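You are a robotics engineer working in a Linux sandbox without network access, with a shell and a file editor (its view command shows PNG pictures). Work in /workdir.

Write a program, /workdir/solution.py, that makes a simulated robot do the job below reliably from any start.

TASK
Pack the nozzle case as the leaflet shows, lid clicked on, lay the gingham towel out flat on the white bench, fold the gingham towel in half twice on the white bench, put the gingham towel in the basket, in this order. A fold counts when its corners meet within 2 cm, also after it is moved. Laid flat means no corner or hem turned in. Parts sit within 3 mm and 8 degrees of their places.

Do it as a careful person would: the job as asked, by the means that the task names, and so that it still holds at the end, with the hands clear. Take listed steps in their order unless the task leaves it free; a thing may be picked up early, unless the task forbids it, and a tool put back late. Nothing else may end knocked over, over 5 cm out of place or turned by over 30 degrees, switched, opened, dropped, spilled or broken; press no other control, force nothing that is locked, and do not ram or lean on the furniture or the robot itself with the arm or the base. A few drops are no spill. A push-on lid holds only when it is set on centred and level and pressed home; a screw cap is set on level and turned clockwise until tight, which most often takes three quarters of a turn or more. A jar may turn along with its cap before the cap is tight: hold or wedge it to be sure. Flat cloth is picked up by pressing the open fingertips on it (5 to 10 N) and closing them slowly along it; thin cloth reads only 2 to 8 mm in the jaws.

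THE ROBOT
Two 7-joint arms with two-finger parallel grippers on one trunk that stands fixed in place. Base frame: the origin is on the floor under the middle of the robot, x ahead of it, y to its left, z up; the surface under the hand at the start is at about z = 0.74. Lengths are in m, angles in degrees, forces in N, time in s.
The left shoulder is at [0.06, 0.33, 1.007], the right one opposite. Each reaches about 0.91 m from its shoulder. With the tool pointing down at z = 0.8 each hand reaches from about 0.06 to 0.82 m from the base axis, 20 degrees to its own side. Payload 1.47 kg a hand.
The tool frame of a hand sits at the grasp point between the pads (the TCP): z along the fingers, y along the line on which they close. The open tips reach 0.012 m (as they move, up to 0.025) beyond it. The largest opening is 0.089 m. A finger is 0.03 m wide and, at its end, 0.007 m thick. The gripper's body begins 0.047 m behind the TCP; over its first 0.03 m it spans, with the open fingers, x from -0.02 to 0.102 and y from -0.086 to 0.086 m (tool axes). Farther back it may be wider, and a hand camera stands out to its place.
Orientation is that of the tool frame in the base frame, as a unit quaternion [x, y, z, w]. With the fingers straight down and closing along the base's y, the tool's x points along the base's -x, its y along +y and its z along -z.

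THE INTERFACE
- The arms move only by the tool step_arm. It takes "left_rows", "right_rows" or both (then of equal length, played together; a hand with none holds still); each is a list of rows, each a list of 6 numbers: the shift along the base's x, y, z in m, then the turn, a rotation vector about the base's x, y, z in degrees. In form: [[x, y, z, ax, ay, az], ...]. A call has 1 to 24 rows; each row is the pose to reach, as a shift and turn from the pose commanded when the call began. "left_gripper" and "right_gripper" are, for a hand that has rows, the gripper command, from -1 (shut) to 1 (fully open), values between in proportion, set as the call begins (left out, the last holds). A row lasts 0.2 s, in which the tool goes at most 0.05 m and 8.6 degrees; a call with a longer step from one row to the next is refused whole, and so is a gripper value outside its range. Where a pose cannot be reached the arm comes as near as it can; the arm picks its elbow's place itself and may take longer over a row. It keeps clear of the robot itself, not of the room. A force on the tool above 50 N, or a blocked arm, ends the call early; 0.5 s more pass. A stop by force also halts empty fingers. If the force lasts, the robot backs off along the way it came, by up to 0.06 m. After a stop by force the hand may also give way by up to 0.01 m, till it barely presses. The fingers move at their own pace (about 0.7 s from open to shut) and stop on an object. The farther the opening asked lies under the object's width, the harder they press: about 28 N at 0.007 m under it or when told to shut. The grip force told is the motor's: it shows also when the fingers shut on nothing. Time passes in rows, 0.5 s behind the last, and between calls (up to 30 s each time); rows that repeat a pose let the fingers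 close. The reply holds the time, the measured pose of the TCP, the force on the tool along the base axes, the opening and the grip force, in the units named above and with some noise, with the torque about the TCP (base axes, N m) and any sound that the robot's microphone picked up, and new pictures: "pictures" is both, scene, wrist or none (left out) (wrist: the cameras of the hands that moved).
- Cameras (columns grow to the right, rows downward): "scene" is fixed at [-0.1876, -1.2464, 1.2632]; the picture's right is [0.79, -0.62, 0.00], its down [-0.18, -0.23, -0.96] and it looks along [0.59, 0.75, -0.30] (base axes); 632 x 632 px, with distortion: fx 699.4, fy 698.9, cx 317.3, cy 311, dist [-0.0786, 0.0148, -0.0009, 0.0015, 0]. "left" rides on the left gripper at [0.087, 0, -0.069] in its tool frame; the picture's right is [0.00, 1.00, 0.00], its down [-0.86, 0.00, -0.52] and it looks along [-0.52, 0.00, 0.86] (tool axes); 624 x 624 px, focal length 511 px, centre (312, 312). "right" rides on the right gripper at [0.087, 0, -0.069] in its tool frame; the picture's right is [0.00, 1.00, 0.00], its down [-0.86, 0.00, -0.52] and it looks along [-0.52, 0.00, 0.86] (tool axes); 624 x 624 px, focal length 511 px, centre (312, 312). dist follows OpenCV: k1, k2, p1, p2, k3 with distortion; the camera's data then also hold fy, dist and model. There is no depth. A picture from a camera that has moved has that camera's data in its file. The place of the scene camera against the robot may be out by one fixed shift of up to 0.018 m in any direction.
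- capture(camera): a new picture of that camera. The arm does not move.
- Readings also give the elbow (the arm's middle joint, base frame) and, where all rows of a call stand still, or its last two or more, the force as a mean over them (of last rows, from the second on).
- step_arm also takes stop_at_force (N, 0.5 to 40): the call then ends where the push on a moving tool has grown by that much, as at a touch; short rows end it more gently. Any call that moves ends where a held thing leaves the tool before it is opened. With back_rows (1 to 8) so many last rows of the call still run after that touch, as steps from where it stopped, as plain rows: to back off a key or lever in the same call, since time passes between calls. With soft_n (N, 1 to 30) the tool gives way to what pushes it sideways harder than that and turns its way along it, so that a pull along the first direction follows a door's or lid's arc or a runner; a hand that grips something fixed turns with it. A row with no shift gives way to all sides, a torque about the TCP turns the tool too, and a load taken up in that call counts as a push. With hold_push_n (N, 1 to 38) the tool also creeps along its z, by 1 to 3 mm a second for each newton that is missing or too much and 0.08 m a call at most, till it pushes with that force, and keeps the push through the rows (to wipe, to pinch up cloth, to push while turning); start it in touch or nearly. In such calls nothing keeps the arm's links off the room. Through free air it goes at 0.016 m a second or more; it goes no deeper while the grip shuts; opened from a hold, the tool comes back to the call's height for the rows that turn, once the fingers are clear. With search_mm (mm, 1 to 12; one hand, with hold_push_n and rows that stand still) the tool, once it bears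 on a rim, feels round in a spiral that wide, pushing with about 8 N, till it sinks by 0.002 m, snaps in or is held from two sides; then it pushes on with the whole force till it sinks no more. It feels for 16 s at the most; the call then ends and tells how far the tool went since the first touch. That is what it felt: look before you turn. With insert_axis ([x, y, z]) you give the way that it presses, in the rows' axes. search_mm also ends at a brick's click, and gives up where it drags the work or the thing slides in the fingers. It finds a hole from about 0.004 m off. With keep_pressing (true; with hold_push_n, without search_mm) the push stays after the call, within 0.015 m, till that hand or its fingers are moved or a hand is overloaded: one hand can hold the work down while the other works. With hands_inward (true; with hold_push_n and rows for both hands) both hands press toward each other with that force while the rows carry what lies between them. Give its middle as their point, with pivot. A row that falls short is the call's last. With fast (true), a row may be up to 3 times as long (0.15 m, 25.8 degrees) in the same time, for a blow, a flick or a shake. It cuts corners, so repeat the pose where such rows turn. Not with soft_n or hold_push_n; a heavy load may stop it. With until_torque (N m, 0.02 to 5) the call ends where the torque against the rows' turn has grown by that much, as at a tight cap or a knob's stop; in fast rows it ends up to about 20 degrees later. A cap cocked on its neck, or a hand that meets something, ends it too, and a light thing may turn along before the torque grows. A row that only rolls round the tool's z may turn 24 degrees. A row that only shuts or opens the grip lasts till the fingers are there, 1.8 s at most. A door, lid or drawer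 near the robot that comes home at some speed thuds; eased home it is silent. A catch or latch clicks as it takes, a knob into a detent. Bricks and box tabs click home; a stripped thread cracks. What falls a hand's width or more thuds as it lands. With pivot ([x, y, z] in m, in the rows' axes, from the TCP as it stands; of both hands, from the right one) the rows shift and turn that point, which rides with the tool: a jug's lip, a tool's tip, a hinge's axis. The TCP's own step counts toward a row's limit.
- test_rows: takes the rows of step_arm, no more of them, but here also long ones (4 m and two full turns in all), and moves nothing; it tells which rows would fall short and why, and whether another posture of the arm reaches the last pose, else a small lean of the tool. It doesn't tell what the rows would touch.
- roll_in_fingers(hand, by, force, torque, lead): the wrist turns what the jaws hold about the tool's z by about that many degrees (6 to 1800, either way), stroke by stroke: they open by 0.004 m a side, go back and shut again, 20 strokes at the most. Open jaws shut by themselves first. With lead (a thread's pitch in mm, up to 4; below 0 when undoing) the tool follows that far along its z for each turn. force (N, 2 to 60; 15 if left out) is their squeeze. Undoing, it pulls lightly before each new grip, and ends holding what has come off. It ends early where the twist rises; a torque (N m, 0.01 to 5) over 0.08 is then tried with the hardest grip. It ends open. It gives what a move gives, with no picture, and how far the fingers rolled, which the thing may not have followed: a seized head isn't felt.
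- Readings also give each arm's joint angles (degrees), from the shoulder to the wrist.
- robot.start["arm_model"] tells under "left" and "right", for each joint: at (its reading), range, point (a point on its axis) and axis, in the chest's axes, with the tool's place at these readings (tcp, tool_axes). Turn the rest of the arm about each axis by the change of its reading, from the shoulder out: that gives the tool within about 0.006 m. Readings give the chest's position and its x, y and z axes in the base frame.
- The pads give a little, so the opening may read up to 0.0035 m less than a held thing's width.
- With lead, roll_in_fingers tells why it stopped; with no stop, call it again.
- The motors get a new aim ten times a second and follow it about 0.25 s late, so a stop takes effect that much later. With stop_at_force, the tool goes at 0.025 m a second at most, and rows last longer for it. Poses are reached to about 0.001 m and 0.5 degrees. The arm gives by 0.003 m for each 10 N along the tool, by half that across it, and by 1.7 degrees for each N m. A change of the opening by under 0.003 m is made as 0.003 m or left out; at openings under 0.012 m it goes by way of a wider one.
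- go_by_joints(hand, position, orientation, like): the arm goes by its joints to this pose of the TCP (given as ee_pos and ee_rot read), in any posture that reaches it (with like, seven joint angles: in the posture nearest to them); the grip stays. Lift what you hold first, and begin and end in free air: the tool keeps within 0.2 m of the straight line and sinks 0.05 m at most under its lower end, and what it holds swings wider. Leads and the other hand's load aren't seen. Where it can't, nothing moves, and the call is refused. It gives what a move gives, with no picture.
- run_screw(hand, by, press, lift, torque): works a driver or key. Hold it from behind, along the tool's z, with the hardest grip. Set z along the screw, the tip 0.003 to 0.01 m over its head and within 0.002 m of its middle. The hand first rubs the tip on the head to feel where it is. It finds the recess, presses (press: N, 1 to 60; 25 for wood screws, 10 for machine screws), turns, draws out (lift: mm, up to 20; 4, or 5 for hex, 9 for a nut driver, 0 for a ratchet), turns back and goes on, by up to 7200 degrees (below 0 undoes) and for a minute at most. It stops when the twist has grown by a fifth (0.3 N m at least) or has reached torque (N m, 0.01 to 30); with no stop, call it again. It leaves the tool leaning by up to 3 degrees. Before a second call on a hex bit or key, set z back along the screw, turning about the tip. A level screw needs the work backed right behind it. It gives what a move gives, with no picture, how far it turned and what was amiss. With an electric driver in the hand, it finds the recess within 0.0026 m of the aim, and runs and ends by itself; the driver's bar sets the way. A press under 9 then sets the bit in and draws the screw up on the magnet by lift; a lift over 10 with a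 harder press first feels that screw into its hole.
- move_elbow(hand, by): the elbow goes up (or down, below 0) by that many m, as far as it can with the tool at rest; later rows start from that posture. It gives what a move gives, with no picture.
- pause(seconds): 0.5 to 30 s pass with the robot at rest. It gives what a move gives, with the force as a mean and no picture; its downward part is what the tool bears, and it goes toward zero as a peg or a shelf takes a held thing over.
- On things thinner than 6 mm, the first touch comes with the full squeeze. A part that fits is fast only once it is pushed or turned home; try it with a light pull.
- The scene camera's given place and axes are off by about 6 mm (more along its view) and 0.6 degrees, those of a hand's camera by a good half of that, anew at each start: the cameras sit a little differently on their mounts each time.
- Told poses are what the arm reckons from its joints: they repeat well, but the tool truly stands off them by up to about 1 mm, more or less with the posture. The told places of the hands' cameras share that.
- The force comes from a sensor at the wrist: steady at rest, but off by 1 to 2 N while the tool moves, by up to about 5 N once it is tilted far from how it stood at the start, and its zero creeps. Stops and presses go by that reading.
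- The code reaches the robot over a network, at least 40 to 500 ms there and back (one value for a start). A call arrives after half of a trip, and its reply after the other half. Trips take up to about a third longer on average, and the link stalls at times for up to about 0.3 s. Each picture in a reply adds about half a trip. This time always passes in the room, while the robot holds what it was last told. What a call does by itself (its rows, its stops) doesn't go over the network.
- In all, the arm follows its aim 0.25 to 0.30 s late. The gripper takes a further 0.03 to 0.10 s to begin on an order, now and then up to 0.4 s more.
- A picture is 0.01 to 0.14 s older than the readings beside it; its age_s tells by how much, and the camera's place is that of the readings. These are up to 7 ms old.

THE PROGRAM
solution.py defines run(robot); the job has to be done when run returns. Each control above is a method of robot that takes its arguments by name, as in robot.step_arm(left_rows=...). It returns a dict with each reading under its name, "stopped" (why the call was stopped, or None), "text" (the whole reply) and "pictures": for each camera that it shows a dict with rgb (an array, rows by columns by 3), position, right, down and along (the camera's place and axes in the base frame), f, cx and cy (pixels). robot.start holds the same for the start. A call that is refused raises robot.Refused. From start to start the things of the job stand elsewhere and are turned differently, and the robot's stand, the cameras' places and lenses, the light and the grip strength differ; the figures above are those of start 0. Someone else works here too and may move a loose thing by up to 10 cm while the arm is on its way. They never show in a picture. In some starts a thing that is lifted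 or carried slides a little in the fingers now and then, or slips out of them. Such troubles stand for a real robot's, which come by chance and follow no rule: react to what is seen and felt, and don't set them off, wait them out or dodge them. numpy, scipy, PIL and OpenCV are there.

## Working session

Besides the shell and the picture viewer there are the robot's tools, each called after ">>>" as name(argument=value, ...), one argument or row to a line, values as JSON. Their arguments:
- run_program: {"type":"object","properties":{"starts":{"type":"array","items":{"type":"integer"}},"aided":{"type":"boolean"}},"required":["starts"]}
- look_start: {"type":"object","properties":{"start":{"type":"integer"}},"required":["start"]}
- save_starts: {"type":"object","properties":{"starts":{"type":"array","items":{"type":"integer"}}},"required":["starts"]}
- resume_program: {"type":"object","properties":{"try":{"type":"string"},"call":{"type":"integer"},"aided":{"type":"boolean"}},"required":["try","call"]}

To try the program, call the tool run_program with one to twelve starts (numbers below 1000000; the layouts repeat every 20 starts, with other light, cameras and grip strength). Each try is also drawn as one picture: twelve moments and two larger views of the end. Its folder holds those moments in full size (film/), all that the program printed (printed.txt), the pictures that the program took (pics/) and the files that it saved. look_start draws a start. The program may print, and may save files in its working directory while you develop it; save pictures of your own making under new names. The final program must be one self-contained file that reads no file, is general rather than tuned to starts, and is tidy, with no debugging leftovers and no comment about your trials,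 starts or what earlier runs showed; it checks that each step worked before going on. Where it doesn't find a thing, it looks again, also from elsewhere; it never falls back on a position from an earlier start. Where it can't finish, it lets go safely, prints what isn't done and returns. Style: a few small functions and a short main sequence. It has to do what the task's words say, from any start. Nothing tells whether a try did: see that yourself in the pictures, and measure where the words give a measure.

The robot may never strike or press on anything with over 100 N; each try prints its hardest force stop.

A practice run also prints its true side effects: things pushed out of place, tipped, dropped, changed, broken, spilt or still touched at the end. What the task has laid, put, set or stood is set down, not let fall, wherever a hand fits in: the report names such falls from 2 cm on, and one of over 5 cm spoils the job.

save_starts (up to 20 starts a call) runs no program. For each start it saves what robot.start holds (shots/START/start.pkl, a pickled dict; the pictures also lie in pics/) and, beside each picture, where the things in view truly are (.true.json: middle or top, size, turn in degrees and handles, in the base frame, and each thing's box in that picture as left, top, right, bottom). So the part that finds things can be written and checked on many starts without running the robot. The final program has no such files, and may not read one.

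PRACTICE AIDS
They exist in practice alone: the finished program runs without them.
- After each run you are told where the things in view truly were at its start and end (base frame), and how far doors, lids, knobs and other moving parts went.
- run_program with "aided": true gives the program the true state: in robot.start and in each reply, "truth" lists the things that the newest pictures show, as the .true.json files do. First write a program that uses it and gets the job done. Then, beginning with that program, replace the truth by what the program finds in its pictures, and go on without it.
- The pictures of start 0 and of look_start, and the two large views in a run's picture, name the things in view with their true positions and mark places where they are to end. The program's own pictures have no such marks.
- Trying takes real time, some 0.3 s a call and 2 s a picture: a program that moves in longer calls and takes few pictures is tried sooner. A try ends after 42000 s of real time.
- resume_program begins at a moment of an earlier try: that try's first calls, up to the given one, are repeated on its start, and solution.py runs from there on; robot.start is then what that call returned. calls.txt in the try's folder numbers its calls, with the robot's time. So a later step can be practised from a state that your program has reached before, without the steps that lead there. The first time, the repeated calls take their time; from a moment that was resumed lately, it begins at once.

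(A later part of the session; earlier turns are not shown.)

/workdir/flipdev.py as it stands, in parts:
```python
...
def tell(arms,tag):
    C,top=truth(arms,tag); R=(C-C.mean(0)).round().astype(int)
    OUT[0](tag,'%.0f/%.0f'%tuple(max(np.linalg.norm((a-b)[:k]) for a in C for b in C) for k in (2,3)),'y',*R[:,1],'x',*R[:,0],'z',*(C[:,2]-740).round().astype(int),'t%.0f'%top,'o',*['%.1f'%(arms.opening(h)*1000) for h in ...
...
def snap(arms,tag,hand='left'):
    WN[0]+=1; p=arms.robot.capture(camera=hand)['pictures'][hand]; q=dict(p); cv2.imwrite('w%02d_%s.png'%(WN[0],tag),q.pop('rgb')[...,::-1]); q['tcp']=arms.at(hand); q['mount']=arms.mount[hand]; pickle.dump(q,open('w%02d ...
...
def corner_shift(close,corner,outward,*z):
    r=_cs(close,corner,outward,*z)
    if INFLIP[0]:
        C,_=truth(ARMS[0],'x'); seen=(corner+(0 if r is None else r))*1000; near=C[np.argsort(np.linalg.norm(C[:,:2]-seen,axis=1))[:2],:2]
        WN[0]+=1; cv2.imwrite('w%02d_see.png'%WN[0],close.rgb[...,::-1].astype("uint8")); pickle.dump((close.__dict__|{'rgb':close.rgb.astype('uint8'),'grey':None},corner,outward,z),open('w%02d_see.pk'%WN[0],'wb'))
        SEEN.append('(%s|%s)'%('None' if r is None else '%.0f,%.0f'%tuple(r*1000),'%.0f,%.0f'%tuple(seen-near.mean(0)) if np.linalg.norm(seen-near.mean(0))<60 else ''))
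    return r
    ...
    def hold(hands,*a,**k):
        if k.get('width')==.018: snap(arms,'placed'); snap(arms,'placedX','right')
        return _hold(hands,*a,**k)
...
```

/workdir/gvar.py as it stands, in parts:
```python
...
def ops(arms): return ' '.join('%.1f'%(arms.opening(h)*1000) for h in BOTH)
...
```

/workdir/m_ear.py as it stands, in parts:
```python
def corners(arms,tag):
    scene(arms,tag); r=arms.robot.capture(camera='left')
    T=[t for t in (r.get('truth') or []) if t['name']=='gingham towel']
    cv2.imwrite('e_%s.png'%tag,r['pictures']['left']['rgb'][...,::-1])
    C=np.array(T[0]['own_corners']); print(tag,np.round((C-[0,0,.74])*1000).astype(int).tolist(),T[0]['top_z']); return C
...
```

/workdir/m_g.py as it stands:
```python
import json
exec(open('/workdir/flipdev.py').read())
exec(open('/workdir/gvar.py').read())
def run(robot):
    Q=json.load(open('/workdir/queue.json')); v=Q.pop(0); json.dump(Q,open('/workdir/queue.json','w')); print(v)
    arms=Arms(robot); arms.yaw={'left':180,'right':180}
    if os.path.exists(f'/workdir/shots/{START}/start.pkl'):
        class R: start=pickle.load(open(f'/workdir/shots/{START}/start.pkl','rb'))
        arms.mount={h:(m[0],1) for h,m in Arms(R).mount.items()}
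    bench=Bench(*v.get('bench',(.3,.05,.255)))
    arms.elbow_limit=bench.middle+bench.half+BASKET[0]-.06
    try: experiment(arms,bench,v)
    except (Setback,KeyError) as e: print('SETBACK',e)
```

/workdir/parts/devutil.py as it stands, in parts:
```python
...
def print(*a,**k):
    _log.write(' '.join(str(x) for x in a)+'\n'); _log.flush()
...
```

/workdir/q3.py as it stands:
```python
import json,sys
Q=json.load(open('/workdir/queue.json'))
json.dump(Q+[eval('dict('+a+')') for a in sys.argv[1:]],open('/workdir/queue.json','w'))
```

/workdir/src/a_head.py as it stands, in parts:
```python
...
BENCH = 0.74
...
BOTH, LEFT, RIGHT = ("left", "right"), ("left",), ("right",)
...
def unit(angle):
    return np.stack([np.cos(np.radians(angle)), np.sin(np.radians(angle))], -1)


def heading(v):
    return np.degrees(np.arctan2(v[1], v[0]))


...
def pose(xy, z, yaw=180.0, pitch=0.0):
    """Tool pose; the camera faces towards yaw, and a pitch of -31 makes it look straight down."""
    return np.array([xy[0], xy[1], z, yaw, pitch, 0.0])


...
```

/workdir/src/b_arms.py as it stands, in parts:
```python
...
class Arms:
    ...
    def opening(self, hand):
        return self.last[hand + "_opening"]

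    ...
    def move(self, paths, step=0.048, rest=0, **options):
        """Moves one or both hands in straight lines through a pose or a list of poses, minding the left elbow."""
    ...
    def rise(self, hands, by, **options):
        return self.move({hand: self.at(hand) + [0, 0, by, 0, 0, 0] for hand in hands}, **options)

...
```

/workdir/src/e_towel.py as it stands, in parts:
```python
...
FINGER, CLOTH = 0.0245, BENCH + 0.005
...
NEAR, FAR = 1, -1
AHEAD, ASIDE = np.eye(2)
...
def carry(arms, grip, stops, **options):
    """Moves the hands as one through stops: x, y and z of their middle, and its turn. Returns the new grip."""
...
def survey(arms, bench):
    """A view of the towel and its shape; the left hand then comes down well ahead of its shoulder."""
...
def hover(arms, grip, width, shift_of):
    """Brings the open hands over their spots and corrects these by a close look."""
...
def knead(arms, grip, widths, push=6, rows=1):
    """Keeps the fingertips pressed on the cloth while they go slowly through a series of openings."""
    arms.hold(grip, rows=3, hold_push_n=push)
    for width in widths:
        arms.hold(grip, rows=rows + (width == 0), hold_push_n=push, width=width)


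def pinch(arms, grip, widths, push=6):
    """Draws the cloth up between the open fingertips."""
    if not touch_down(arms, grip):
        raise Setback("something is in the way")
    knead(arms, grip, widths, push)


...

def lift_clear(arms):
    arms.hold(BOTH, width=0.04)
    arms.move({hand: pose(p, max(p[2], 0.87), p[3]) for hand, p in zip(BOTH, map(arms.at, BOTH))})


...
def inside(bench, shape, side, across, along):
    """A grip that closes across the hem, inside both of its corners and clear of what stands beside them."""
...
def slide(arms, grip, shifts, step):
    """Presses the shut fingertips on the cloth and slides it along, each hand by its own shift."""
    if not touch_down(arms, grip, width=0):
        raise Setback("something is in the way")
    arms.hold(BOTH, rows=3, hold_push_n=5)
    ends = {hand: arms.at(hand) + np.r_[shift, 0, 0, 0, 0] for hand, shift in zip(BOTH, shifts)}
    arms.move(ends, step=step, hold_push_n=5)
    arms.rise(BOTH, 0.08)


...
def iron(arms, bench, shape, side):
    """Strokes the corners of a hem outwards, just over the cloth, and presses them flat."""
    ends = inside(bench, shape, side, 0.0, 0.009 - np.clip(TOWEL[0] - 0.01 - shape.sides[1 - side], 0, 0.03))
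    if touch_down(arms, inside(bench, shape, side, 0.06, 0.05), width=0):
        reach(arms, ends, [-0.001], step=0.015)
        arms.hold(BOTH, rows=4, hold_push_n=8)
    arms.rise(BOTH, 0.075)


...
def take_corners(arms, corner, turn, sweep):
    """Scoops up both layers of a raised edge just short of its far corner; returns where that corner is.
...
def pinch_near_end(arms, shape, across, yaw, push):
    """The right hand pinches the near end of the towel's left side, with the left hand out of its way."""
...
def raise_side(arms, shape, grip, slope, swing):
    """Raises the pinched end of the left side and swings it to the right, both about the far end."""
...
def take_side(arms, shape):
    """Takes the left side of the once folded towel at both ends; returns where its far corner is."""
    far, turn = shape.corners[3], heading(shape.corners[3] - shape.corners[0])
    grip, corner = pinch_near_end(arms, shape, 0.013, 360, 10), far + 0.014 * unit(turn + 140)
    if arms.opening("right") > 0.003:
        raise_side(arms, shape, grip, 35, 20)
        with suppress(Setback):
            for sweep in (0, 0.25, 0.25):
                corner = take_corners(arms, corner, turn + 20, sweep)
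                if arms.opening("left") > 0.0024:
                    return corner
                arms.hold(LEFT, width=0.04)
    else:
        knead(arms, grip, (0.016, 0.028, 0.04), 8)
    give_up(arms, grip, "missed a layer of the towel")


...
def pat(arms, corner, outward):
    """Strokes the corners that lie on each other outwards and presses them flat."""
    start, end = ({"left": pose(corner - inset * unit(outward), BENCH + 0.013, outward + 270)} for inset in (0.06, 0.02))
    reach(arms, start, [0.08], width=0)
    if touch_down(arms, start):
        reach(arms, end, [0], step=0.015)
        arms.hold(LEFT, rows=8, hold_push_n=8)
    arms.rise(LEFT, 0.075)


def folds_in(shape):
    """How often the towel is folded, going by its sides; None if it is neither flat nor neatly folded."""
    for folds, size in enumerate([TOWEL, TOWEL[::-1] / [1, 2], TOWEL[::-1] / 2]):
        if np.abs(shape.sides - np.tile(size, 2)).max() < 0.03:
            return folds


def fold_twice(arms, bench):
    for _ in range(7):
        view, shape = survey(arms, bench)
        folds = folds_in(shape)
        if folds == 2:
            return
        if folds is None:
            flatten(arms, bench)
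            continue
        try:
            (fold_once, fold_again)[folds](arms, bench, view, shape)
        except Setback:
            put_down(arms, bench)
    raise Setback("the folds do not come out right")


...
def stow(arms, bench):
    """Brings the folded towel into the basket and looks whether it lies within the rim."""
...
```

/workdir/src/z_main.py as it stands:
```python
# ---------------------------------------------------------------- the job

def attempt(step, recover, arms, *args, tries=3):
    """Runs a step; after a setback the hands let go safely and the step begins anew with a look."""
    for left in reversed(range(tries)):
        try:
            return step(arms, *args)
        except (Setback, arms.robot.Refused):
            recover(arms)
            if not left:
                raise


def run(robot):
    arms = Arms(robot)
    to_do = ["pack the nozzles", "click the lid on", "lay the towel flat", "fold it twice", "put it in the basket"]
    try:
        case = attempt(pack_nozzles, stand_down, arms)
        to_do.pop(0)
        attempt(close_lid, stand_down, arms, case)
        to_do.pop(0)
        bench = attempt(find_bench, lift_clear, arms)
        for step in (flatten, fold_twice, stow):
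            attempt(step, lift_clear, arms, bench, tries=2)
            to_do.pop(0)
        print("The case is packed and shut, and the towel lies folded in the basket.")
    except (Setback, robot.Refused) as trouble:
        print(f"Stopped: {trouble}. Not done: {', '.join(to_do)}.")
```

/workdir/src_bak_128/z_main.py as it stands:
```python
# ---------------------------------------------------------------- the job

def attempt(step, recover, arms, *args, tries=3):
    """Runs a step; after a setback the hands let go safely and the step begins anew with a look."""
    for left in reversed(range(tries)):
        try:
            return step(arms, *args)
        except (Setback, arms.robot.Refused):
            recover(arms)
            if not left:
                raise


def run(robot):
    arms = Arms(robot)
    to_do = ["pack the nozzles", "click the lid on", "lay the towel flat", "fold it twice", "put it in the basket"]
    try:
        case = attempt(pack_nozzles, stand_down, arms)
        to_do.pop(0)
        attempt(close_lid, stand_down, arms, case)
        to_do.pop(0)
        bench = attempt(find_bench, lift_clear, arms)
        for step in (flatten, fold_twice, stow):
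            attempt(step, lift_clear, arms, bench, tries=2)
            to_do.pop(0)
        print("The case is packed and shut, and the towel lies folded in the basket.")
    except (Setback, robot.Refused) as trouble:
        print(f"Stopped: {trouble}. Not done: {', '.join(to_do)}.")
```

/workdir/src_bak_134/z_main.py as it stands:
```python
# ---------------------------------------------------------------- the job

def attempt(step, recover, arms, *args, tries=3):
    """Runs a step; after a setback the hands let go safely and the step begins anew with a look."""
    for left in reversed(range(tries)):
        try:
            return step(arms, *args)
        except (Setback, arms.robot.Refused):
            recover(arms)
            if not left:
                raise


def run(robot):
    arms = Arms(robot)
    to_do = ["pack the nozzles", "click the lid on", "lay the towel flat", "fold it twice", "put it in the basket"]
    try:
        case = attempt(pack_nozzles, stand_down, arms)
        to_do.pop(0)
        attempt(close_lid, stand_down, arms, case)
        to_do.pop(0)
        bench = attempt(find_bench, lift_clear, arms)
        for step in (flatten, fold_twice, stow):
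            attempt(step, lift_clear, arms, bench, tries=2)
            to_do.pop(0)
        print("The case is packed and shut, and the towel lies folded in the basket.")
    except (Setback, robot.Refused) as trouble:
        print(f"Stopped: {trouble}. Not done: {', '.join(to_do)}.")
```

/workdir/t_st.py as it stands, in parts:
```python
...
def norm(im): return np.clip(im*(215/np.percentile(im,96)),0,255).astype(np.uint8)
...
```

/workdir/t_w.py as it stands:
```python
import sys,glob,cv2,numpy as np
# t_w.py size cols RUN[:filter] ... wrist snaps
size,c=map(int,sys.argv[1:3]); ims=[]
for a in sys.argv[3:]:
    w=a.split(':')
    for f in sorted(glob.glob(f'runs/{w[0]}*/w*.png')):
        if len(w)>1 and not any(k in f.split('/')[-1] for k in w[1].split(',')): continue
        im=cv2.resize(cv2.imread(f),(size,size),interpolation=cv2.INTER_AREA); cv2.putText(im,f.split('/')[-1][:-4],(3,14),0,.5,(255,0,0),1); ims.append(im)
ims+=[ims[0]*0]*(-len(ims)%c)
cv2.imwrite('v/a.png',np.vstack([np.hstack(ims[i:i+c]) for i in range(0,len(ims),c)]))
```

```bash
cd /workdir && python3 - <<'E'
s=open('src/e_towel.py').read()
s=s.replace('''def lift_clear(arms):
''','''def lift_off(arms, hands):
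    """Raises shut fingertips off the cloth; they open on the way, in case it clings to them."""
    arms.rise(hands, 0.02)
    arms.hold(hands, width=0.03)
    arms.rise(hands, 0.06)


def lift_clear(arms):
''')
s=s.replace('''    arms.move(ends, step=step, hold_push_n=5)
    arms.rise(BOTH, 0.08)
''','''    arms.move(ends, step=step, hold_push_n=5)
    lift_off(arms, BOTH)
''')
s=s.replace('''        arms.hold(BOTH, rows=4, hold_push_n=8)
    arms.rise(BOTH, 0.075)
''','''        arms.hold(BOTH, rows=4, hold_push_n=8)
    lift_off(arms, BOTH)
''')
s=s.replace('''        arms.hold(LEFT, rows=8, hold_push_n=8)
    arms.rise(LEFT, 0.075)
''','''        arms.hold(LEFT, rows=8, hold_push_n=8)
    lift_off(arms, LEFT)
''')
s=s.replace('''        raise_side(arms, shape, grip, 35, 20)
        with suppress(Setback):
            for sweep in (0, 0.25, 0.25):
                corner = take_corners(arms, corner, turn + 20, sweep)
                if arms.opening("left") > 0.0024:
                    return corner
                arms.hold(LEFT, width=0.04)
    else:
        knead(arms, grip, (0.016, 0.028, 0.04), 8)
    give_up''','''        raise_side(arms, shape, grip, 35, 20)
    else:
        knead(arms, grip, (0.016, 0.028, 0.04), 8)
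    if 0.0024 < arms.opening("right") < 0.02:
        with suppress(Setback):
            for sweep in (0, 0.25, 0.25):
                corner = take_corners(arms, corner, turn + 20, sweep)
                if arms.opening("left") > 0.0024:
                    return corner
                arms.hold(LEFT, width=0.04)
    give_up''')
s=s.replace('''def folds_in(shape):''','''def make_room(arms, bench, shape):
    """Slides the once folded towel straight and away from the basket, so that a hand fits in between."""
    grip = inside(bench, shape, NEAR, 0.1, 0.025)
    spots = np.array([p[:2] for p in grip.values()])
    ends = [spots[:, 0].mean(), bench.middle - 0.015] + np.outer([0.5, -0.5], ASIDE) * np.linalg.norm(spots[0] - spots[1])
    slide(arms, grip, ends - spots, 0.012)


def folds_in(shape):''')
s=s.replace('''            (fold_once, fold_again)[folds](arms, bench, view, shape)
''','''            if folds == 1 and shape.corners[:, 1].max() > bench.middle + bench.half - 0.06:
                make_room(arms, bench, shape)
            else:
                (fold_once, fold_again)[folds](arms, bench, view, shape)
''')
s=s.replace("    for _ in range(7):\n        view, shape = survey","    for _ in range(9):\n        view, shape = survey")
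open('src/e_towel.py','w').write(s)
E
cat > x_pinch.py <<'E'
view,shape=survey(arms,bench)
if v.get('room'):
    make_room(arms,bench,shape); view,shape=survey(arms,bench); tell(arms,'roomed'); print(shape.corners,shape.sides)
sh=shape._replace(corners=shape.corners.copy())
near, far = shape.corners[[0, 3]]
turn = heading(far - near)
grip = {"right": pose(near + v.get('along',.008) * unit(turn) + v.get('across',.013) * unit(turn - 90), CLOTH, 360 + turn)}
arms.move({"left": pose(far + 0.08 * ASIDE, 0.95), "right": pose(near - 0.12 * ASIDE, 0.92, 360 + turn)})
hover(arms, grip, v.get('w',.04), lambda _, view, near=near,turn=turn: corner_shift(view, near, turn + 135, BENCH + 0.008))
pinch(arms, grip, v.get('ws',(0.028, 0.016, 0)), v.get('push',10)); print('pinched',ops(arms),grip); snap(arms,'p')
raise_side(arms, shape, grip, 35, 20); print('raised',ops(arms)); snap(arms,'r')
E
python3 build.py m_g.py; echo '[]'>queue.json; B="bench=(0.213,-0.012,0.261),exec='x_pinch.py'"; python3 q3.py "$B" "$B,along=.016" "$B,across=.017" "$B,push=6"; cat build.py | head -50; grep -n "def snap" -A8 flipdev.py
```

```text
1365 lines
import sys,glob
# usage: build.py [dev_main.py]  -> solution.py
src=''.join(open(f).read() for f in sorted(glob.glob('/workdir/src/[a-y]_*.py')))
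MARKS=[('''-pull * np.array([0.3, 0.84])), 0.004)
        shape = survey(arms, bench)[1]
''','''        mark(arms, "square", "left", longer, np.diff(np.linalg.norm(shape.corners[:2] - shape.corners[2:], axis=1))[0])
'''),
('''        seen = stripe_at_crest(arms.view("left"), grip["left"][:2], turn)
''','''        mark(arms, "pull", "left", stripe, None if seen is None else wrap(seen + stripe - 0.26, .15, 1))
'''),
('''        for width in (0.035, 0.02, 0):
            arms.hold(LEFT, width=width)
''','''        mark(arms, "crease")
'''),
('''pose(back[:2] + [0.03, -0.2], 0.88, 270)]})
''','''    mark(arms, "handed")
'''),
('''0.008, 405, 6)
''','''    mark(arms, "tip", "right")
''')]
if len(sys.argv)>1:
    for a,b in MARKS:
        if src.count(a)!=1: print('no place for',b.strip()[:40])
        src=src.replace(a,a+b)
    src+='def mark(*a): pass\n'
    src+=open('/workdir/src/z_main.py').read()+'\n'+open('/workdir/devhook.py').read()+'\n'+open(sys.argv[1]).read()
else: src+=open('/workdir/src/z_main.py').read()
open('/workdir/solution.py','w').write(src); compile(src,'solution.py','exec'); print(len(src.split('\n')),'lines')
10:def snap(arms,tag,hand='left'):
11-    WN[0]+=1; p=arms.robot.capture(camera=hand)['pictures'][hand]; q=dict(p); cv2.imwrite('w%02d_%s.png'%(WN[0],tag),q.pop('rgb')[...,::-1]); q['tcp']=arms.at(hand); q['mount']=arms.mount[hand]; pickle.dump(q,open('w%02d_%s.pk'%(WN[0],tag),'wb'))
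12-ARMS=[None]; INFLIP=[0]
13-_cs=corner_shift
14-def corner_shift(close,corner,outward,*z):
15-    r=_cs(close,corner,outward,*z)
16-    if INFLIP[0]:
17-        C,_=truth(ARMS[0],'x'); seen=(corner+(0 if r is None else r))*1000; near=C[np.argsort(np.linalg.norm(C[:,:2]-seen,axis=1))[:2],:2]
18-        WN[0]+=1; cv2.imwrite('w%02d_see.png'%WN[0],close.rgb[...,::-1].astype("uint8")); pickle.dump((close.__dict__|{'rgb':close.rgb.astype('uint8'),'grey':None},corner,outward,z),open('w%02d_see.pk'%WN[0],'wb'))
```

>>> resume_program(
  try="136_start1933",
  call=242,
  aided=true,
)

```text
start 1933: the program ran to its end; ended at 433 s after 23 calls; force stops 0; side effects: nz towel is still touched; picture: runs/137_start1933/film.png
truly, at the start (base frame, m): nozzle case middle [0.453, -0.385, 0.76], turned -93.0 degrees; large piping nozzle middle [0.372, -0.316, 0.764], turned -93.0 degrees; large piping nozzle middle [0.305, -0.355, 0.764], turned -93.0 degrees; large piping nozzle middle [0.367, -0.402, 0.764], turned -93.0 degrees; large piping nozzle middle [0.3, -0.441, 0.764], turned -93.0 degrees; small piping nozzle middle [0.307, -0.312, 0.759], turned -93.0 degrees; small piping nozzle middle [0.37, -0.359, 0.759], turned -93.0 degrees; small piping nozzle middle [0.302, -0.398, 0.759], turned -93.0 degrees; small piping nozzle middle [0.365, -0.445, 0.759], turned -93.0 degrees; nozzle case lid middle [0.538, -0.39, 0.769], turned -93.0 degrees; gingham towel middle [0.404, -0.027, 0.762], its own corners [[0.391, -0.003, 0.741], [0.473, -0.15, 0.745], [0.324, -0.132, 0.741], [0.367, 0.143, 0.761]], 21% lying open; white bench top [0.546, -0.005, 0.74], turned -90.0 degrees; basket top [0.399, 0.371, 0.745], turned -89.0 degrees;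 draining tray middle [0.413, -0.383, 0.744], turned -93.0 degrees; nozzle leaflet middle [0.716, -0.041, 0.873], turned -84.0 degrees; basket middle [0.399, 0.371, 0.762], turned -89.0 degrees
truly, at the end (base frame, m): nozzle case middle [0.453, -0.385, 0.76], turned -93.0 degrees; large piping nozzle middle [0.372, -0.316, 0.764], turned -93.0 degrees; large piping nozzle middle [0.305, -0.355, 0.764], turned -93.0 degrees; large piping nozzle middle [0.367, -0.402, 0.764], turned -93.0 degrees; large piping nozzle middle [0.3, -0.441, 0.764], turned -93.0 degrees; small piping nozzle middle [0.307, -0.312, 0.759], turned -93.0 degrees; small piping nozzle middle [0.37, -0.359, 0.759], turned -93.0 degrees; small piping nozzle middle [0.302, -0.398, 0.759], turned -93.0 degrees; small piping nozzle middle [0.365, -0.445, 0.759], turned -93.0 degrees; nozzle case lid middle [0.538, -0.39, 0.769], turned -93.0 degrees; gingham towel middle [0.426, -0.028, 0.766], its own corners [[0.533, 0.13, 0.749], [0.53, 0.132, 0.752], [0.521, -0.18, 0.745], [0.521, -0.187, 0.747]], 40% lying open; white bench top [0.546, -0.005, 0.74], turned -90.0 degrees; basket top [0.399, 0.371, 0.745], turned -89.0 degrees; basket middle [0.399, 0.371, 0.762], turned -89.0 degrees; purple t-shirt middle [0.703, 0.413, 0.776], its own corners (two of the hem, then the upper outer ends) [[0.71, 0.333, 0.745], [0.701, 0.406, 0.745], [0.803, 0.461, 0.745], [0.628, 0.358, 0.745]], the middle of its top edge [0.728, 0.497, 0.749], 21% lying open; nozzle leaflet middle [0.716, -0.041, 0.873], turned -84.0 degrees
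{'bench': [0.213, -0.012, 0.261], 'exec': 'x_pinch.py'}
open 88.8 88.8 [  0.4402   0.1374   0.9505 180.1139   0.344    0.2288] [  0.3998  -0.4725   0.9201 179.7701  -0.2285  -0.3442]
pinched 88.8 7.2 {'right': array([  0.3033,   0.1119,   0.745 , 359.5225,   0.    ,   0.    ])}
raised 88.8 7.2
```

```bash
cd /workdir && echo '[]'>queue.json; B="bench=(0.213,-0.012,0.261),exec='x_pinch.py'"; python3 q3.py "$B,along=.003,across=.010" "$B,along=.003" "$B,across=.008" "$B,along=.014,across=.018"
```

```text
(no output)
```

>>> resume_program(
  try="136_start1933",
  call=242,
  aided=true,
)

```text
start 1933: the program ran to its end; ended at 429 s after 23 calls; force stops 0; side effects: nz towel is still touched; picture: runs/138_start1933/film.png
truly, at the start (base frame, m): nozzle case middle [0.453, -0.385, 0.76], turned -93.0 degrees; large piping nozzle middle [0.372, -0.316, 0.764], turned -93.0 degrees; large piping nozzle middle [0.305, -0.355, 0.764], turned -93.0 degrees; large piping nozzle middle [0.367, -0.402, 0.764], turned -93.0 degrees; large piping nozzle middle [0.3, -0.441, 0.764], turned -93.0 degrees; small piping nozzle middle [0.307, -0.312, 0.759], turned -93.0 degrees; small piping nozzle middle [0.37, -0.359, 0.759], turned -93.0 degrees; small piping nozzle middle [0.302, -0.398, 0.759], turned -93.0 degrees; small piping nozzle middle [0.365, -0.445, 0.759], turned -93.0 degrees; nozzle case lid middle [0.538, -0.39, 0.769], turned -93.0 degrees; gingham towel middle [0.404, -0.027, 0.762], its own corners [[0.391, -0.003, 0.741], [0.473, -0.15, 0.745], [0.324, -0.132, 0.741], [0.367, 0.143, 0.761]], 21% lying open; white bench top [0.546, -0.005, 0.74], turned -90.0 degrees; basket top [0.399, 0.371, 0.745], turned -89.0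 degrees; draining tray middle [0.413, -0.383, 0.744], turned -93.0 degrees; nozzle leaflet middle [0.716, -0.041, 0.873], turned -84.0 degrees; basket middle [0.399, 0.371, 0.762], turned -89.0 degrees
truly, at the end (base frame, m): nozzle case middle [0.453, -0.385, 0.76], turned -93.0 degrees; large piping nozzle middle [0.372, -0.316, 0.764], turned -93.0 degrees; large piping nozzle middle [0.305, -0.355, 0.764], turned -93.0 degrees; large piping nozzle middle [0.367, -0.402, 0.764], turned -93.0 degrees; large piping nozzle middle [0.3, -0.441, 0.764], turned -93.0 degrees; small piping nozzle middle [0.307, -0.312, 0.759], turned -93.0 degrees; small piping nozzle middle [0.37, -0.359, 0.759], turned -93.0 degrees; small piping nozzle middle [0.302, -0.398, 0.759], turned -93.0 degrees; small piping nozzle middle [0.365, -0.445, 0.759], turned -93.0 degrees; nozzle case lid middle [0.538, -0.39, 0.769], turned -93.0 degrees; gingham towel middle [0.415, -0.022, 0.758], its own corners [[0.516, 0.142, 0.748], [0.513, 0.145, 0.75], [0.522, -0.169, 0.745], [0.523, -0.176, 0.747]], 42% lying open; white bench top [0.546, -0.005, 0.74], turned -90.0 degrees; basket top [0.399, 0.371, 0.745], turned -89.0 degrees; basket middle [0.399, 0.371, 0.762], turned -89.0 degrees; purple t-shirt middle [0.703, 0.413, 0.776], its own corners (two of the hem, then the upper outer ends) [[0.71, 0.333, 0.745], [0.701, 0.406, 0.745], [0.803, 0.461, 0.745], [0.628, 0.358, 0.745]], the middle of its top edge [0.728, 0.497, 0.749], 21% lying open; nozzle leaflet middle [0.716, -0.041, 0.873], turned -84.0 degrees
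{'bench': [0.213, -0.012, 0.261], 'exec': 'x_pinch.py', 'along': 0.003, 'across': 0.01}
open 88.8 88.8 [  0.4402   0.1374   0.9505 180.1139   0.344    0.2288] [  0.3998  -0.4725   0.9201 179.7701  -0.2285  -0.3442]
pinched 88.8 1.9 {'right': array([  0.2983,   0.115 ,   0.745 , 359.5205,   0.    ,   0.    ])}
raised 88.8 1.9
```

>>> resume_program(
  try="136_start1933",
  call=242,
  aided=true,
)

```text
start 1933: the program ran to its end; ended at 433 s after 23 calls; force stops 0; side effects: nz towel is still touched; picture: runs/139_start1933/film.png
truly, at the start (base frame, m): nozzle case middle [0.453, -0.385, 0.76], turned -93.0 degrees; large piping nozzle middle [0.372, -0.316, 0.764], turned -93.0 degrees; large piping nozzle middle [0.305, -0.355, 0.764], turned -93.0 degrees; large piping nozzle middle [0.367, -0.402, 0.764], turned -93.0 degrees; large piping nozzle middle [0.3, -0.441, 0.764], turned -93.0 degrees; small piping nozzle middle [0.307, -0.312, 0.759], turned -93.0 degrees; small piping nozzle middle [0.37, -0.359, 0.759], turned -93.0 degrees; small piping nozzle middle [0.302, -0.398, 0.759], turned -93.0 degrees; small piping nozzle middle [0.365, -0.445, 0.759], turned -93.0 degrees; nozzle case lid middle [0.538, -0.39, 0.769], turned -93.0 degrees; gingham towel middle [0.404, -0.027, 0.762], its own corners [[0.391, -0.003, 0.741], [0.473, -0.15, 0.745], [0.324, -0.132, 0.741], [0.367, 0.143, 0.761]], 21% lying open; white bench top [0.546, -0.005, 0.74], turned -90.0 degrees; basket top [0.399, 0.371, 0.745], turned -89.0 degrees; draining tray middle [0.413, -0.383, 0.744], turned -93.0 degrees; nozzle leaflet middle [0.716, -0.041, 0.873], turned -84.0 degrees; basket middle [0.399, 0.371, 0.762], turned -89.0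 degrees
truly, at the end (base frame, m): nozzle case middle [0.453, -0.385, 0.76], turned -93.0 degrees; large piping nozzle middle [0.372, -0.316, 0.764], turned -93.0 degrees; large piping nozzle middle [0.305, -0.355, 0.764], turned -93.0 degrees; large piping nozzle middle [0.367, -0.402, 0.764], turned -93.0 degrees; large piping nozzle middle [0.3, -0.441, 0.764], turned -93.0 degrees; small piping nozzle middle [0.307, -0.312, 0.759], turned -93.0 degrees; small piping nozzle middle [0.37, -0.359, 0.759], turned -93.0 degrees; small piping nozzle middle [0.302, -0.398, 0.759], turned -93.0 degrees; small piping nozzle middle [0.365, -0.445, 0.759], turned -93.0 degrees; nozzle case lid middle [0.538, -0.39, 0.769], turned -93.0 degrees; gingham towel middle [0.425, -0.028, 0.761], its own corners [[0.537, 0.129, 0.746], [0.532, 0.133, 0.748], [0.522, -0.181, 0.745], [0.522, -0.188, 0.747]], 41% lying open; white bench top [0.546, -0.005, 0.74], turned -90.0 degrees; basket top [0.399, 0.371, 0.745], turned -89.0 degrees; basket middle [0.399, 0.371, 0.762], turned -89.0 degrees; purple t-shirt middle [0.703, 0.413, 0.776], its own corners (two of the hem, then the upper outer ends) [[0.71, 0.333, 0.745], [0.701, 0.406, 0.745], [0.803, 0.461, 0.745], [0.628, 0.358, 0.745]], the middle of its top edge [0.728, 0.497, 0.749], 21% lying open; nozzle leaflet middle [0.716, -0.041, 0.873], turned -84.0 degrees
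{'bench': [0.213, -0.012, 0.261], 'exec': 'x_pinch.py', 'along': 0.003}
open 88.8 88.8 [  0.4402   0.1374   0.9505 180.1139   0.344    0.2288] [  0.3998  -0.4725   0.9201 179.7701  -0.2285  -0.3442]
pinched 88.8 6.5 {'right': array([  0.2983,   0.1119,   0.745 , 359.5205,   0.    ,   0.    ])}
raised 88.8 6.5
```

```bash
cd /workdir; grep -h "corner_shift\|hold_push" runs/13[789]_start1933/log.txt | cut -c1-150
```

```text
    422.7 r[0.3036, 0.1134, 0.7657]y360 F[-1.8, -1.5, 11.1] o40.3 e[0.1, -0.16, 1.25]  {'hold_push_n': 10} 
    423.7 r[0.305, 0.1136, 0.7666]y359 F[-0.5, -3.2, 12.2] o28.3 e[0.11, -0.16, 1.25] w0.028 {'hold_push_n': 10} 
    424.9 r[0.3048, 0.1132, 0.767]y360 F[0.0, -2.1, 10.4] o15.1 e[0.1, -0.16, 1.25] w0.016 {'hold_push_n': 10} 
    430.7 r[0.3048, 0.1139, 0.7669]y360 F[0.0, -1.8, 9.7] o7.2 e[0.11, -0.16, 1.25] w0.000 {'hold_push_n': 10} 
    422.8 r[0.3001, 0.1173, 0.7655]y359 F[-1.1, -2.2, 11.4] o40.8 e[0.1, -0.16, 1.25]  {'hold_push_n': 10} 
    423.8 r[0.3005, 0.1169, 0.7667]y360 F[-1.0, -2.5, 12.4] o28.3 e[0.1, -0.16, 1.25] w0.028 {'hold_push_n': 10} 
    425.0 r[0.3008, 0.1169, 0.7671]y359 F[0.9, -1.7, 9.8] o15.1 e[0.1, -0.16, 1.25] w0.016 {'hold_push_n': 10} 
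    426.6 r[0.3001, 0.117, 0.7665]y360 F[-0.7, -2.2, 11.6] o1.9 e[0.1, -0.16, 1.25] w0.000 {'hold_push_n': 10} 
    422.7 r[0.2989, 0.1137, 0.7653]y360 F[-1.8, -1.9, 11.5] o40.8 e[0.1, -0.16, 1.25]  {'hold_push_n': 10} 
    423.7 r[0.3002, 0.1128, 0.7668]y359 F[0.7, -2.2, 10.1] o28.1 e[0.1, -0.16, 1.25] w0.028 {'hold_push_n': 10} 
    424.9 r[0.3, 0.1133, 0.767]y359 F[-0.4, -1.5, 9.7] o15.1 e[0.1, -0.16, 1.25] w0.016 {'hold_push_n': 10} 
    430.8 r[0.3002, 0.113, 0.7668]y359 F[-0.1, -2.3, 11.2] o6.5 e[0.1, -0.16, 1.25] w0.000 {'hold_push_n': 10} 
```

```bash
cd /workdir && echo '[]'>queue.json; B="bench=(0.213,-0.012,0.261),exec='x_pinch.py'"; python3 q3.py "$B,across=.018" "$B,across=.022" "$B,across=.010,push=6"; python3 t_w.py 400 4 138 139
```

```text
(no output)
```

View /workdir/v/a.png

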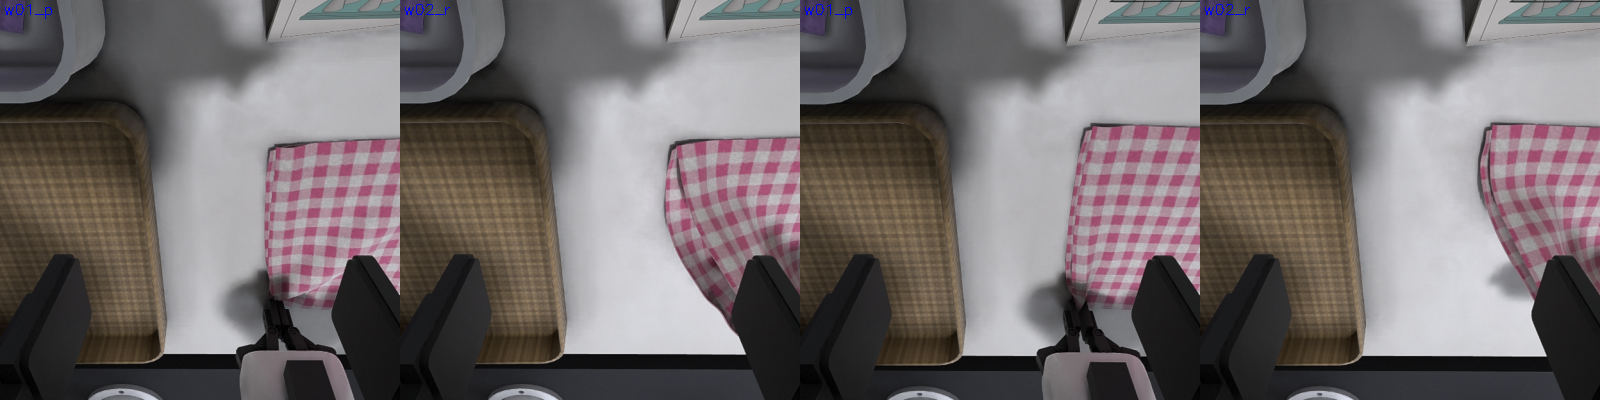

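>>> resume_program(
  try="136_start1933",
  call=242,
  aided=true,
)

```text
start 1933: the program ran to its end; ended at 432 s after 23 calls; force stops 0; side effects: nz towel is still touched; picture: runs/140_start1933/film.png
truly, at the start (base frame, m): nozzle case middle [0.453, -0.385, 0.76], turned -93.0 degrees; large piping nozzle middle [0.372, -0.316, 0.764], turned -93.0 degrees; large piping nozzle middle [0.305, -0.355, 0.764], turned -93.0 degrees; large piping nozzle middle [0.367, -0.402, 0.764], turned -93.0 degrees; large piping nozzle middle [0.3, -0.441, 0.764], turned -93.0 degrees; small piping nozzle middle [0.307, -0.312, 0.759], turned -93.0 degrees; small piping nozzle middle [0.37, -0.359, 0.759], turned -93.0 degrees; small piping nozzle middle [0.302, -0.398, 0.759], turned -93.0 degrees; small piping nozzle middle [0.365, -0.445, 0.759], turned -93.0 degrees; nozzle case lid middle [0.538, -0.39, 0.769], turned -93.0 degrees; gingham towel middle [0.404, -0.027, 0.762], its own corners [[0.391, -0.003, 0.741], [0.473, -0.15, 0.745], [0.324, -0.132, 0.741], [0.367, 0.143, 0.761]], 21% lying open; white bench top [0.546, -0.005, 0.74], turned -90.0 degrees; basket top [0.399, 0.371, 0.745], turned -89.0 degrees; draining tray middle [0.413, -0.383, 0.744], turned -93.0 degrees; nozzle leaflet middle [0.716, -0.041, 0.873], turned -84.0 degrees; basket middle [0.399, 0.371, 0.762], turned -89.0 degrees
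truly, at the end (base frame, m): nozzle case middle [0.453, -0.385, 0.76], turned -93.0 degrees; large piping nozzle middle [0.372, -0.316, 0.764], turned -93.0 degrees; large piping nozzle middle [0.305, -0.355, 0.764], turned -93.0 degrees; large piping nozzle middle [0.367, -0.402, 0.764], turned -93.0 degrees; large piping nozzle middle [0.3, -0.441, 0.764], turned -93.0 degrees; small piping nozzle middle [0.307, -0.312, 0.759], turned -93.0 degrees; small piping nozzle middle [0.37, -0.359, 0.759], turned -93.0 degrees; small piping nozzle middle [0.302, -0.398, 0.759], turned -93.0 degrees; small piping nozzle middle [0.365, -0.445, 0.759], turned -93.0 degrees; nozzle case lid middle [0.538, -0.39, 0.769], turned -93.0 degrees; gingham towel middle [0.426, -0.028, 0.765], its own corners [[0.533, 0.13, 0.749], [0.53, 0.132, 0.751], [0.522, -0.181, 0.745], [0.522, -0.188, 0.747]], 40% lying open; white bench top [0.546, -0.005, 0.74], turned -90.0 degrees; basket top [0.399, 0.371, 0.745], turned -89.0 degrees; basket middle [0.399, 0.371, 0.762], turned -89.0 degrees; purple t-shirt middle [0.703, 0.413, 0.776], its own corners (two of the hem, then the upper outer ends) [[0.71, 0.333, 0.745], [0.701, 0.406, 0.745], [0.803, 0.461, 0.745], [0.628, 0.358, 0.745]], the middle of its top edge [0.728, 0.497, 0.749], 21% lying open; nozzle leaflet middle [0.716, -0.041, 0.873], turned -84.0 degrees
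{'bench': [0.213, -0.012, 0.261], 'exec': 'x_pinch.py', 'across': 0.018}
open 88.8 88.8 [  0.4402   0.1374   0.9505 180.1139   0.344    0.2288] [  0.3998  -0.4725   0.9201 179.7701  -0.2285  -0.3442]
pinched 88.8 7.2 {'right': array([  0.3034,   0.107 ,   0.745 , 359.5205,   0.    ,   0.    ])}
raised 88.8 6.7
```

>>> resume_program(
  try="136_start1933",
  call=242,
  aided=true,
)

```text
start 1933: the program ran to its end; ended at 429 s after 23 calls; force stops 0; side effects: nz towel is still touched; picture: runs/141_start1933/film.png
truly, at the start (base frame, m): nozzle case middle [0.453, -0.385, 0.76], turned -93.0 degrees; large piping nozzle middle [0.372, -0.316, 0.764], turned -93.0 degrees; large piping nozzle middle [0.305, -0.355, 0.764], turned -93.0 degrees; large piping nozzle middle [0.367, -0.402, 0.764], turned -93.0 degrees; large piping nozzle middle [0.3, -0.441, 0.764], turned -93.0 degrees; small piping nozzle middle [0.307, -0.312, 0.759], turned -93.0 degrees; small piping nozzle middle [0.37, -0.359, 0.759], turned -93.0 degrees; small piping nozzle middle [0.302, -0.398, 0.759], turned -93.0 degrees; small piping nozzle middle [0.365, -0.445, 0.759], turned -93.0 degrees; nozzle case lid middle [0.538, -0.39, 0.769], turned -93.0 degrees; gingham towel middle [0.404, -0.027, 0.762], its own corners [[0.391, -0.003, 0.741], [0.473, -0.15, 0.745], [0.324, -0.132, 0.741], [0.367, 0.143, 0.761]], 21% lying open; white bench top [0.546, -0.005, 0.74], turned -90.0 degrees; basket top [0.399, 0.371, 0.745], turned -89.0 degrees; draining tray middle [0.413, -0.383, 0.744], turned -93.0 degrees; nozzle leaflet middle [0.716, -0.041, 0.873], turned -84.0 degrees; basket middle [0.399, 0.371, 0.762], turned -89.0 degrees
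truly, at the end (base frame, m): nozzle case middle [0.453, -0.385, 0.76], turned -93.0 degrees; large piping nozzle middle [0.372, -0.316, 0.764], turned -93.0 degrees; large piping nozzle middle [0.305, -0.355, 0.764], turned -93.0 degrees; large piping nozzle middle [0.367, -0.402, 0.764], turned -93.0 degrees; large piping nozzle middle [0.3, -0.441, 0.764], turned -93.0 degrees; small piping nozzle middle [0.307, -0.312, 0.759], turned -93.0 degrees; small piping nozzle middle [0.37, -0.359, 0.759], turned -93.0 degrees; small piping nozzle middle [0.302, -0.398, 0.759], turned -93.0 degrees; small piping nozzle middle [0.365, -0.445, 0.759], turned -93.0 degrees; nozzle case lid middle [0.538, -0.39, 0.769], turned -93.0 degrees; gingham towel middle [0.422, -0.025, 0.762], its own corners [[0.529, 0.134, 0.744], [0.525, 0.138, 0.746], [0.52, -0.177, 0.745], [0.52, -0.184, 0.747]], 41% lying open; white bench top [0.546, -0.005, 0.74], turned -90.0 degrees; basket top [0.399, 0.371, 0.745], turned -89.0 degrees; basket middle [0.399, 0.371, 0.762], turned -89.0 degrees; purple t-shirt middle [0.703, 0.413, 0.776], its own corners (two of the hem, then the upper outer ends) [[0.71, 0.333, 0.745], [0.701, 0.406, 0.745], [0.803, 0.461, 0.745], [0.628, 0.358, 0.745]], the middle of its top edge [0.728, 0.497, 0.749], 21% lying open; nozzle leaflet middle [0.716, -0.041, 0.873], turned -84.0 degrees
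{'bench': [0.213, -0.012, 0.261], 'exec': 'x_pinch.py', 'across': 0.022}
open 88.8 88.8 [  0.4402   0.1374   0.9505 180.1139   0.344    0.2288] [  0.3998  -0.4725   0.9201 179.7701  -0.2285  -0.3442]
pinched 88.8 2.9 {'right': array([  0.3029,   0.1026,   0.745 , 359.5205,   0.    ,   0.    ])}
raised 88.8 2.9
```

```bash
cd /workdir && python3 - <<'E'
s=open('src/e_towel.py').read()
s=s.replace("pinch_near_end(arms, shape, 0.013, 360, 10)","pinch_near_end(arms, shape, 0.0155, 360, 10)")
s=s.replace('''    if arms.opening("right") > 0.003:
        raise_side''','''    if arms.opening("right") > 0.0034:
        raise_side''')
s=s.replace('''if 0.0024 < arms.opening("right") < 0.02:''','''if 0.0034 < arms.opening("right") < 0.02:''')
open('src/e_towel.py','w').write(s)
E
cat > x_room.py <<'E'
view,shape=survey(arms,bench)
slide(arms, inside(bench, shape, NEAR, 0.1, 0.025), np.array([[-.02,.05],[.02,.05]]), 0.012)
view,shape=survey(arms,bench); tell(arms,'pushed'); print(shape.corners,shape.sides)
fold_twice(arms,bench); tell(arms,'folded')
stow(arms,bench); tell(arms,'basket')
E
python3 build.py m_g.py; echo '[]'>queue.json; python3 q3.py "bench=(0.213,-0.012,0.261),exec='x_room.py'"
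```

```text
1365 lines
```

>>> resume_program(
  try="136_start1933",
  call=242,
  aided=true,
)

```text
start 1933: the program ran to its end; ended at 631 s after 168 calls; force stops 0; side effects: none; picture: runs/142_start1933/film.png
truly, at the start (base frame, m): nozzle case middle [0.453, -0.385, 0.76], turned -93.0 degrees; large piping nozzle middle [0.372, -0.316, 0.764], turned -93.0 degrees; large piping nozzle middle [0.305, -0.355, 0.764], turned -93.0 degrees; large piping nozzle middle [0.367, -0.402, 0.764], turned -93.0 degrees; large piping nozzle middle [0.3, -0.441, 0.764], turned -93.0 degrees; small piping nozzle middle [0.307, -0.312, 0.759], turned -93.0 degrees; small piping nozzle middle [0.37, -0.359, 0.759], turned -93.0 degrees; small piping nozzle middle [0.302, -0.398, 0.759], turned -93.0 degrees; small piping nozzle middle [0.365, -0.445, 0.759], turned -93.0 degrees; nozzle case lid middle [0.538, -0.39, 0.769], turned -93.0 degrees; gingham towel middle [0.404, -0.027, 0.762], its own corners [[0.391, -0.003, 0.741], [0.473, -0.15, 0.745], [0.324, -0.132, 0.741], [0.367, 0.143, 0.761]], 21% lying open; white bench top [0.546, -0.005, 0.74], turned -90.0 degrees; basket top [0.399, 0.371, 0.745], turned -89.0 degrees; draining tray middle [0.413, -0.383, 0.744], turned -93.0 degrees; nozzle leaflet middle [0.716, -0.041, 0.873], turned -84.0 degrees; basket middle [0.399, 0.371, 0.762], turned -89.0 degrees
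truly, at the end (base frame, m): nozzle case middle [0.453, -0.385, 0.76], turned -93.0 degrees; large piping nozzle middle [0.372, -0.316, 0.764], turned -93.0 degrees; large piping nozzle middle [0.305, -0.355, 0.764], turned -93.0 degrees; large piping nozzle middle [0.367, -0.402, 0.764], turned -93.0 degrees; large piping nozzle middle [0.3, -0.441, 0.764], turned -93.0 degrees; small piping nozzle middle [0.307, -0.312, 0.759], turned -93.0 degrees; small piping nozzle middle [0.37, -0.359, 0.759], turned -93.0 degrees; small piping nozzle middle [0.302, -0.398, 0.759], turned -93.0 degrees; small piping nozzle middle [0.365, -0.445, 0.759], turned -93.0 degrees; nozzle case lid middle [0.538, -0.39, 0.769], turned -93.0 degrees; gingham towel middle [0.39, 0.363, 0.749], its own corners [[0.501, 0.286, 0.754], [0.497, 0.292, 0.755], [0.5, 0.289, 0.749], [0.502, 0.286, 0.752]], 25% lying open; white bench top [0.546, -0.005, 0.74], turned -90.0 degrees; basket top [0.399, 0.371, 0.745], turned -89.0 degrees; nozzle leaflet middle [0.716, -0.041, 0.873], turned -84.0 degrees; draining tray middle [0.413, -0.383, 0.744], turned -93.0 degrees; basket middle [0.399, 0.371, 0.762], turned -89.0 degrees
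{'bench': [0.213, -0.012, 0.261], 'exec': 'x_room.py'}
open 88.8 88.8 [  0.4402   0.1374   0.9505 180.1139   0.344    0.2288] [  0.3998  -0.4725   0.9201 179.7701  -0.2285  -0.3442]
pushed 321/321 y 154 158 -153 -160 x -20 -24 22 22 z 7 8 5 7 t9 o 88.3 88.8
[[ 0.283   0.1603]
 [ 0.324  -0.1467]
 [ 0.559  -0.1257]
 [ 0.52    0.1903]] [0.3097 0.2359 0.3184 0.2389]
once 322/322 y 156 160 -154 -162 x 0 -4 2 2 z 8 8 5 7 t10 o 88.8 88.3
shut 1,2,14 -1,2,13 o 2.9 6.7
unpatted 10/10 y -1 5 1 -5 x 0 1 -1 0 z 9 8 4 8 t24 o 17.5 18.5
seen (-6,-1|) (3,-9|2,-5) (3,17|) (1,-0|-0,-2) (4,19|) (2,-1|-0,-2)
pull s0.26 0.24@16/-12 -0.03@20/-10
laid 9/9 y -1 5 1 -4 x 0 1 -1 0 z 8 8 4 7 t24 o 30.0 18.5
folded 9/9 y -1 5 1 -4 x 0 1 -1 0 z 8 8 4 7 t24 o 88.3 88.8
crease 9/9 y -2 4 2 -4 x -1 1 0 -1 z 9 9 4 8 t109 o 3.6 1.9
basket 8/8 y -2 4 1 -2 x 1 -3 0 2 z 14 15 9 12 t24 o 88.8 28.1
```

```bash
cd /workdir && cp -r src src_bak_142 && python3 build.py && awk 'length>120{print FILENAME": "FNR": "length}' src/*.py; awk 'length>120' solution.py; ls runs | tail -3
```

```text
1292 lines
src/e_towel.py: 500: 121
src/e_towel.py: 512: 122
src/e_towel.py: 593: 122
    start, end = ({"left": pose(corner - inset * unit(outward), BENCH + 0.013, outward + 270)} for inset in (0.06, 0.02))
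    ends = [spots[:, 0].mean(), bench.middle - 0.015] + np.outer([0.5, -0.5], ASIDE) * np.linalg.norm(spots[0] - spots[1])
    carry(arms, grip, [(*middle + along * way, BENCH + up, 0) for along, up in [(0.05, 0.03), (0.068, 0.058)]], step=0.02)
140_start1933
141_start1933
142_start1933
```

```bash
cd /workdir && python3 - <<'E'
s=open('src/e_towel.py').read()
def rep(a,b):
    global s
    assert s.count(a)==1,a
    s=s.replace(a,b)
rep('''    start, end = ({"left": pose(corner - inset * unit(outward), BENCH + 0.013, outward + 270)} for inset in (0.06, 0.02))
''','''    start, end = ({"left": pose(corner - back * unit(outward), BENCH + 0.013, outward + 270)} for back in (0.06, 0.02))
''')
rep('''    ends = [spots[:, 0].mean(), bench.middle - 0.015] + np.outer([0.5, -0.5], ASIDE) * np.linalg.norm(spots[0] - spots[1])
    slide(arms, grip, ends - spots, 0.012)
''','''    middle, gap = np.array([spots[:, 0].mean(), bench.middle - 0.015]), np.linalg.norm(spots[0] - spots[1])
    slide(arms, grip, middle + np.outer([0.5, -0.5], gap * ASIDE) - spots, 0.012)
''')
rep('''    carry(arms, grip, [(*middle + along * way, BENCH + up, 0) for along, up in [(0.05, 0.03), (0.068, 0.058)]], step=0.02)
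''','''    stops = [(0.05, 0.03), (0.068, 0.058)]
    carry(arms, grip, [(*middle + along * way, BENCH + up, 0) for along, up in stops], step=0.02)
''')
open('src/e_towel.py','w').write(s)
E
python3 build.py && awk 'length>120' solution.py; python3 -m pyflakes solution.py 2>&1 | head; python3 -c "exec(open('solution.py').read())"; grep -n "truth\|open(\|pickle\|mark(" solution.py; cp solution.py final_143.py
```

```text
1293 lines
python3.13: No module named pyflakes
```

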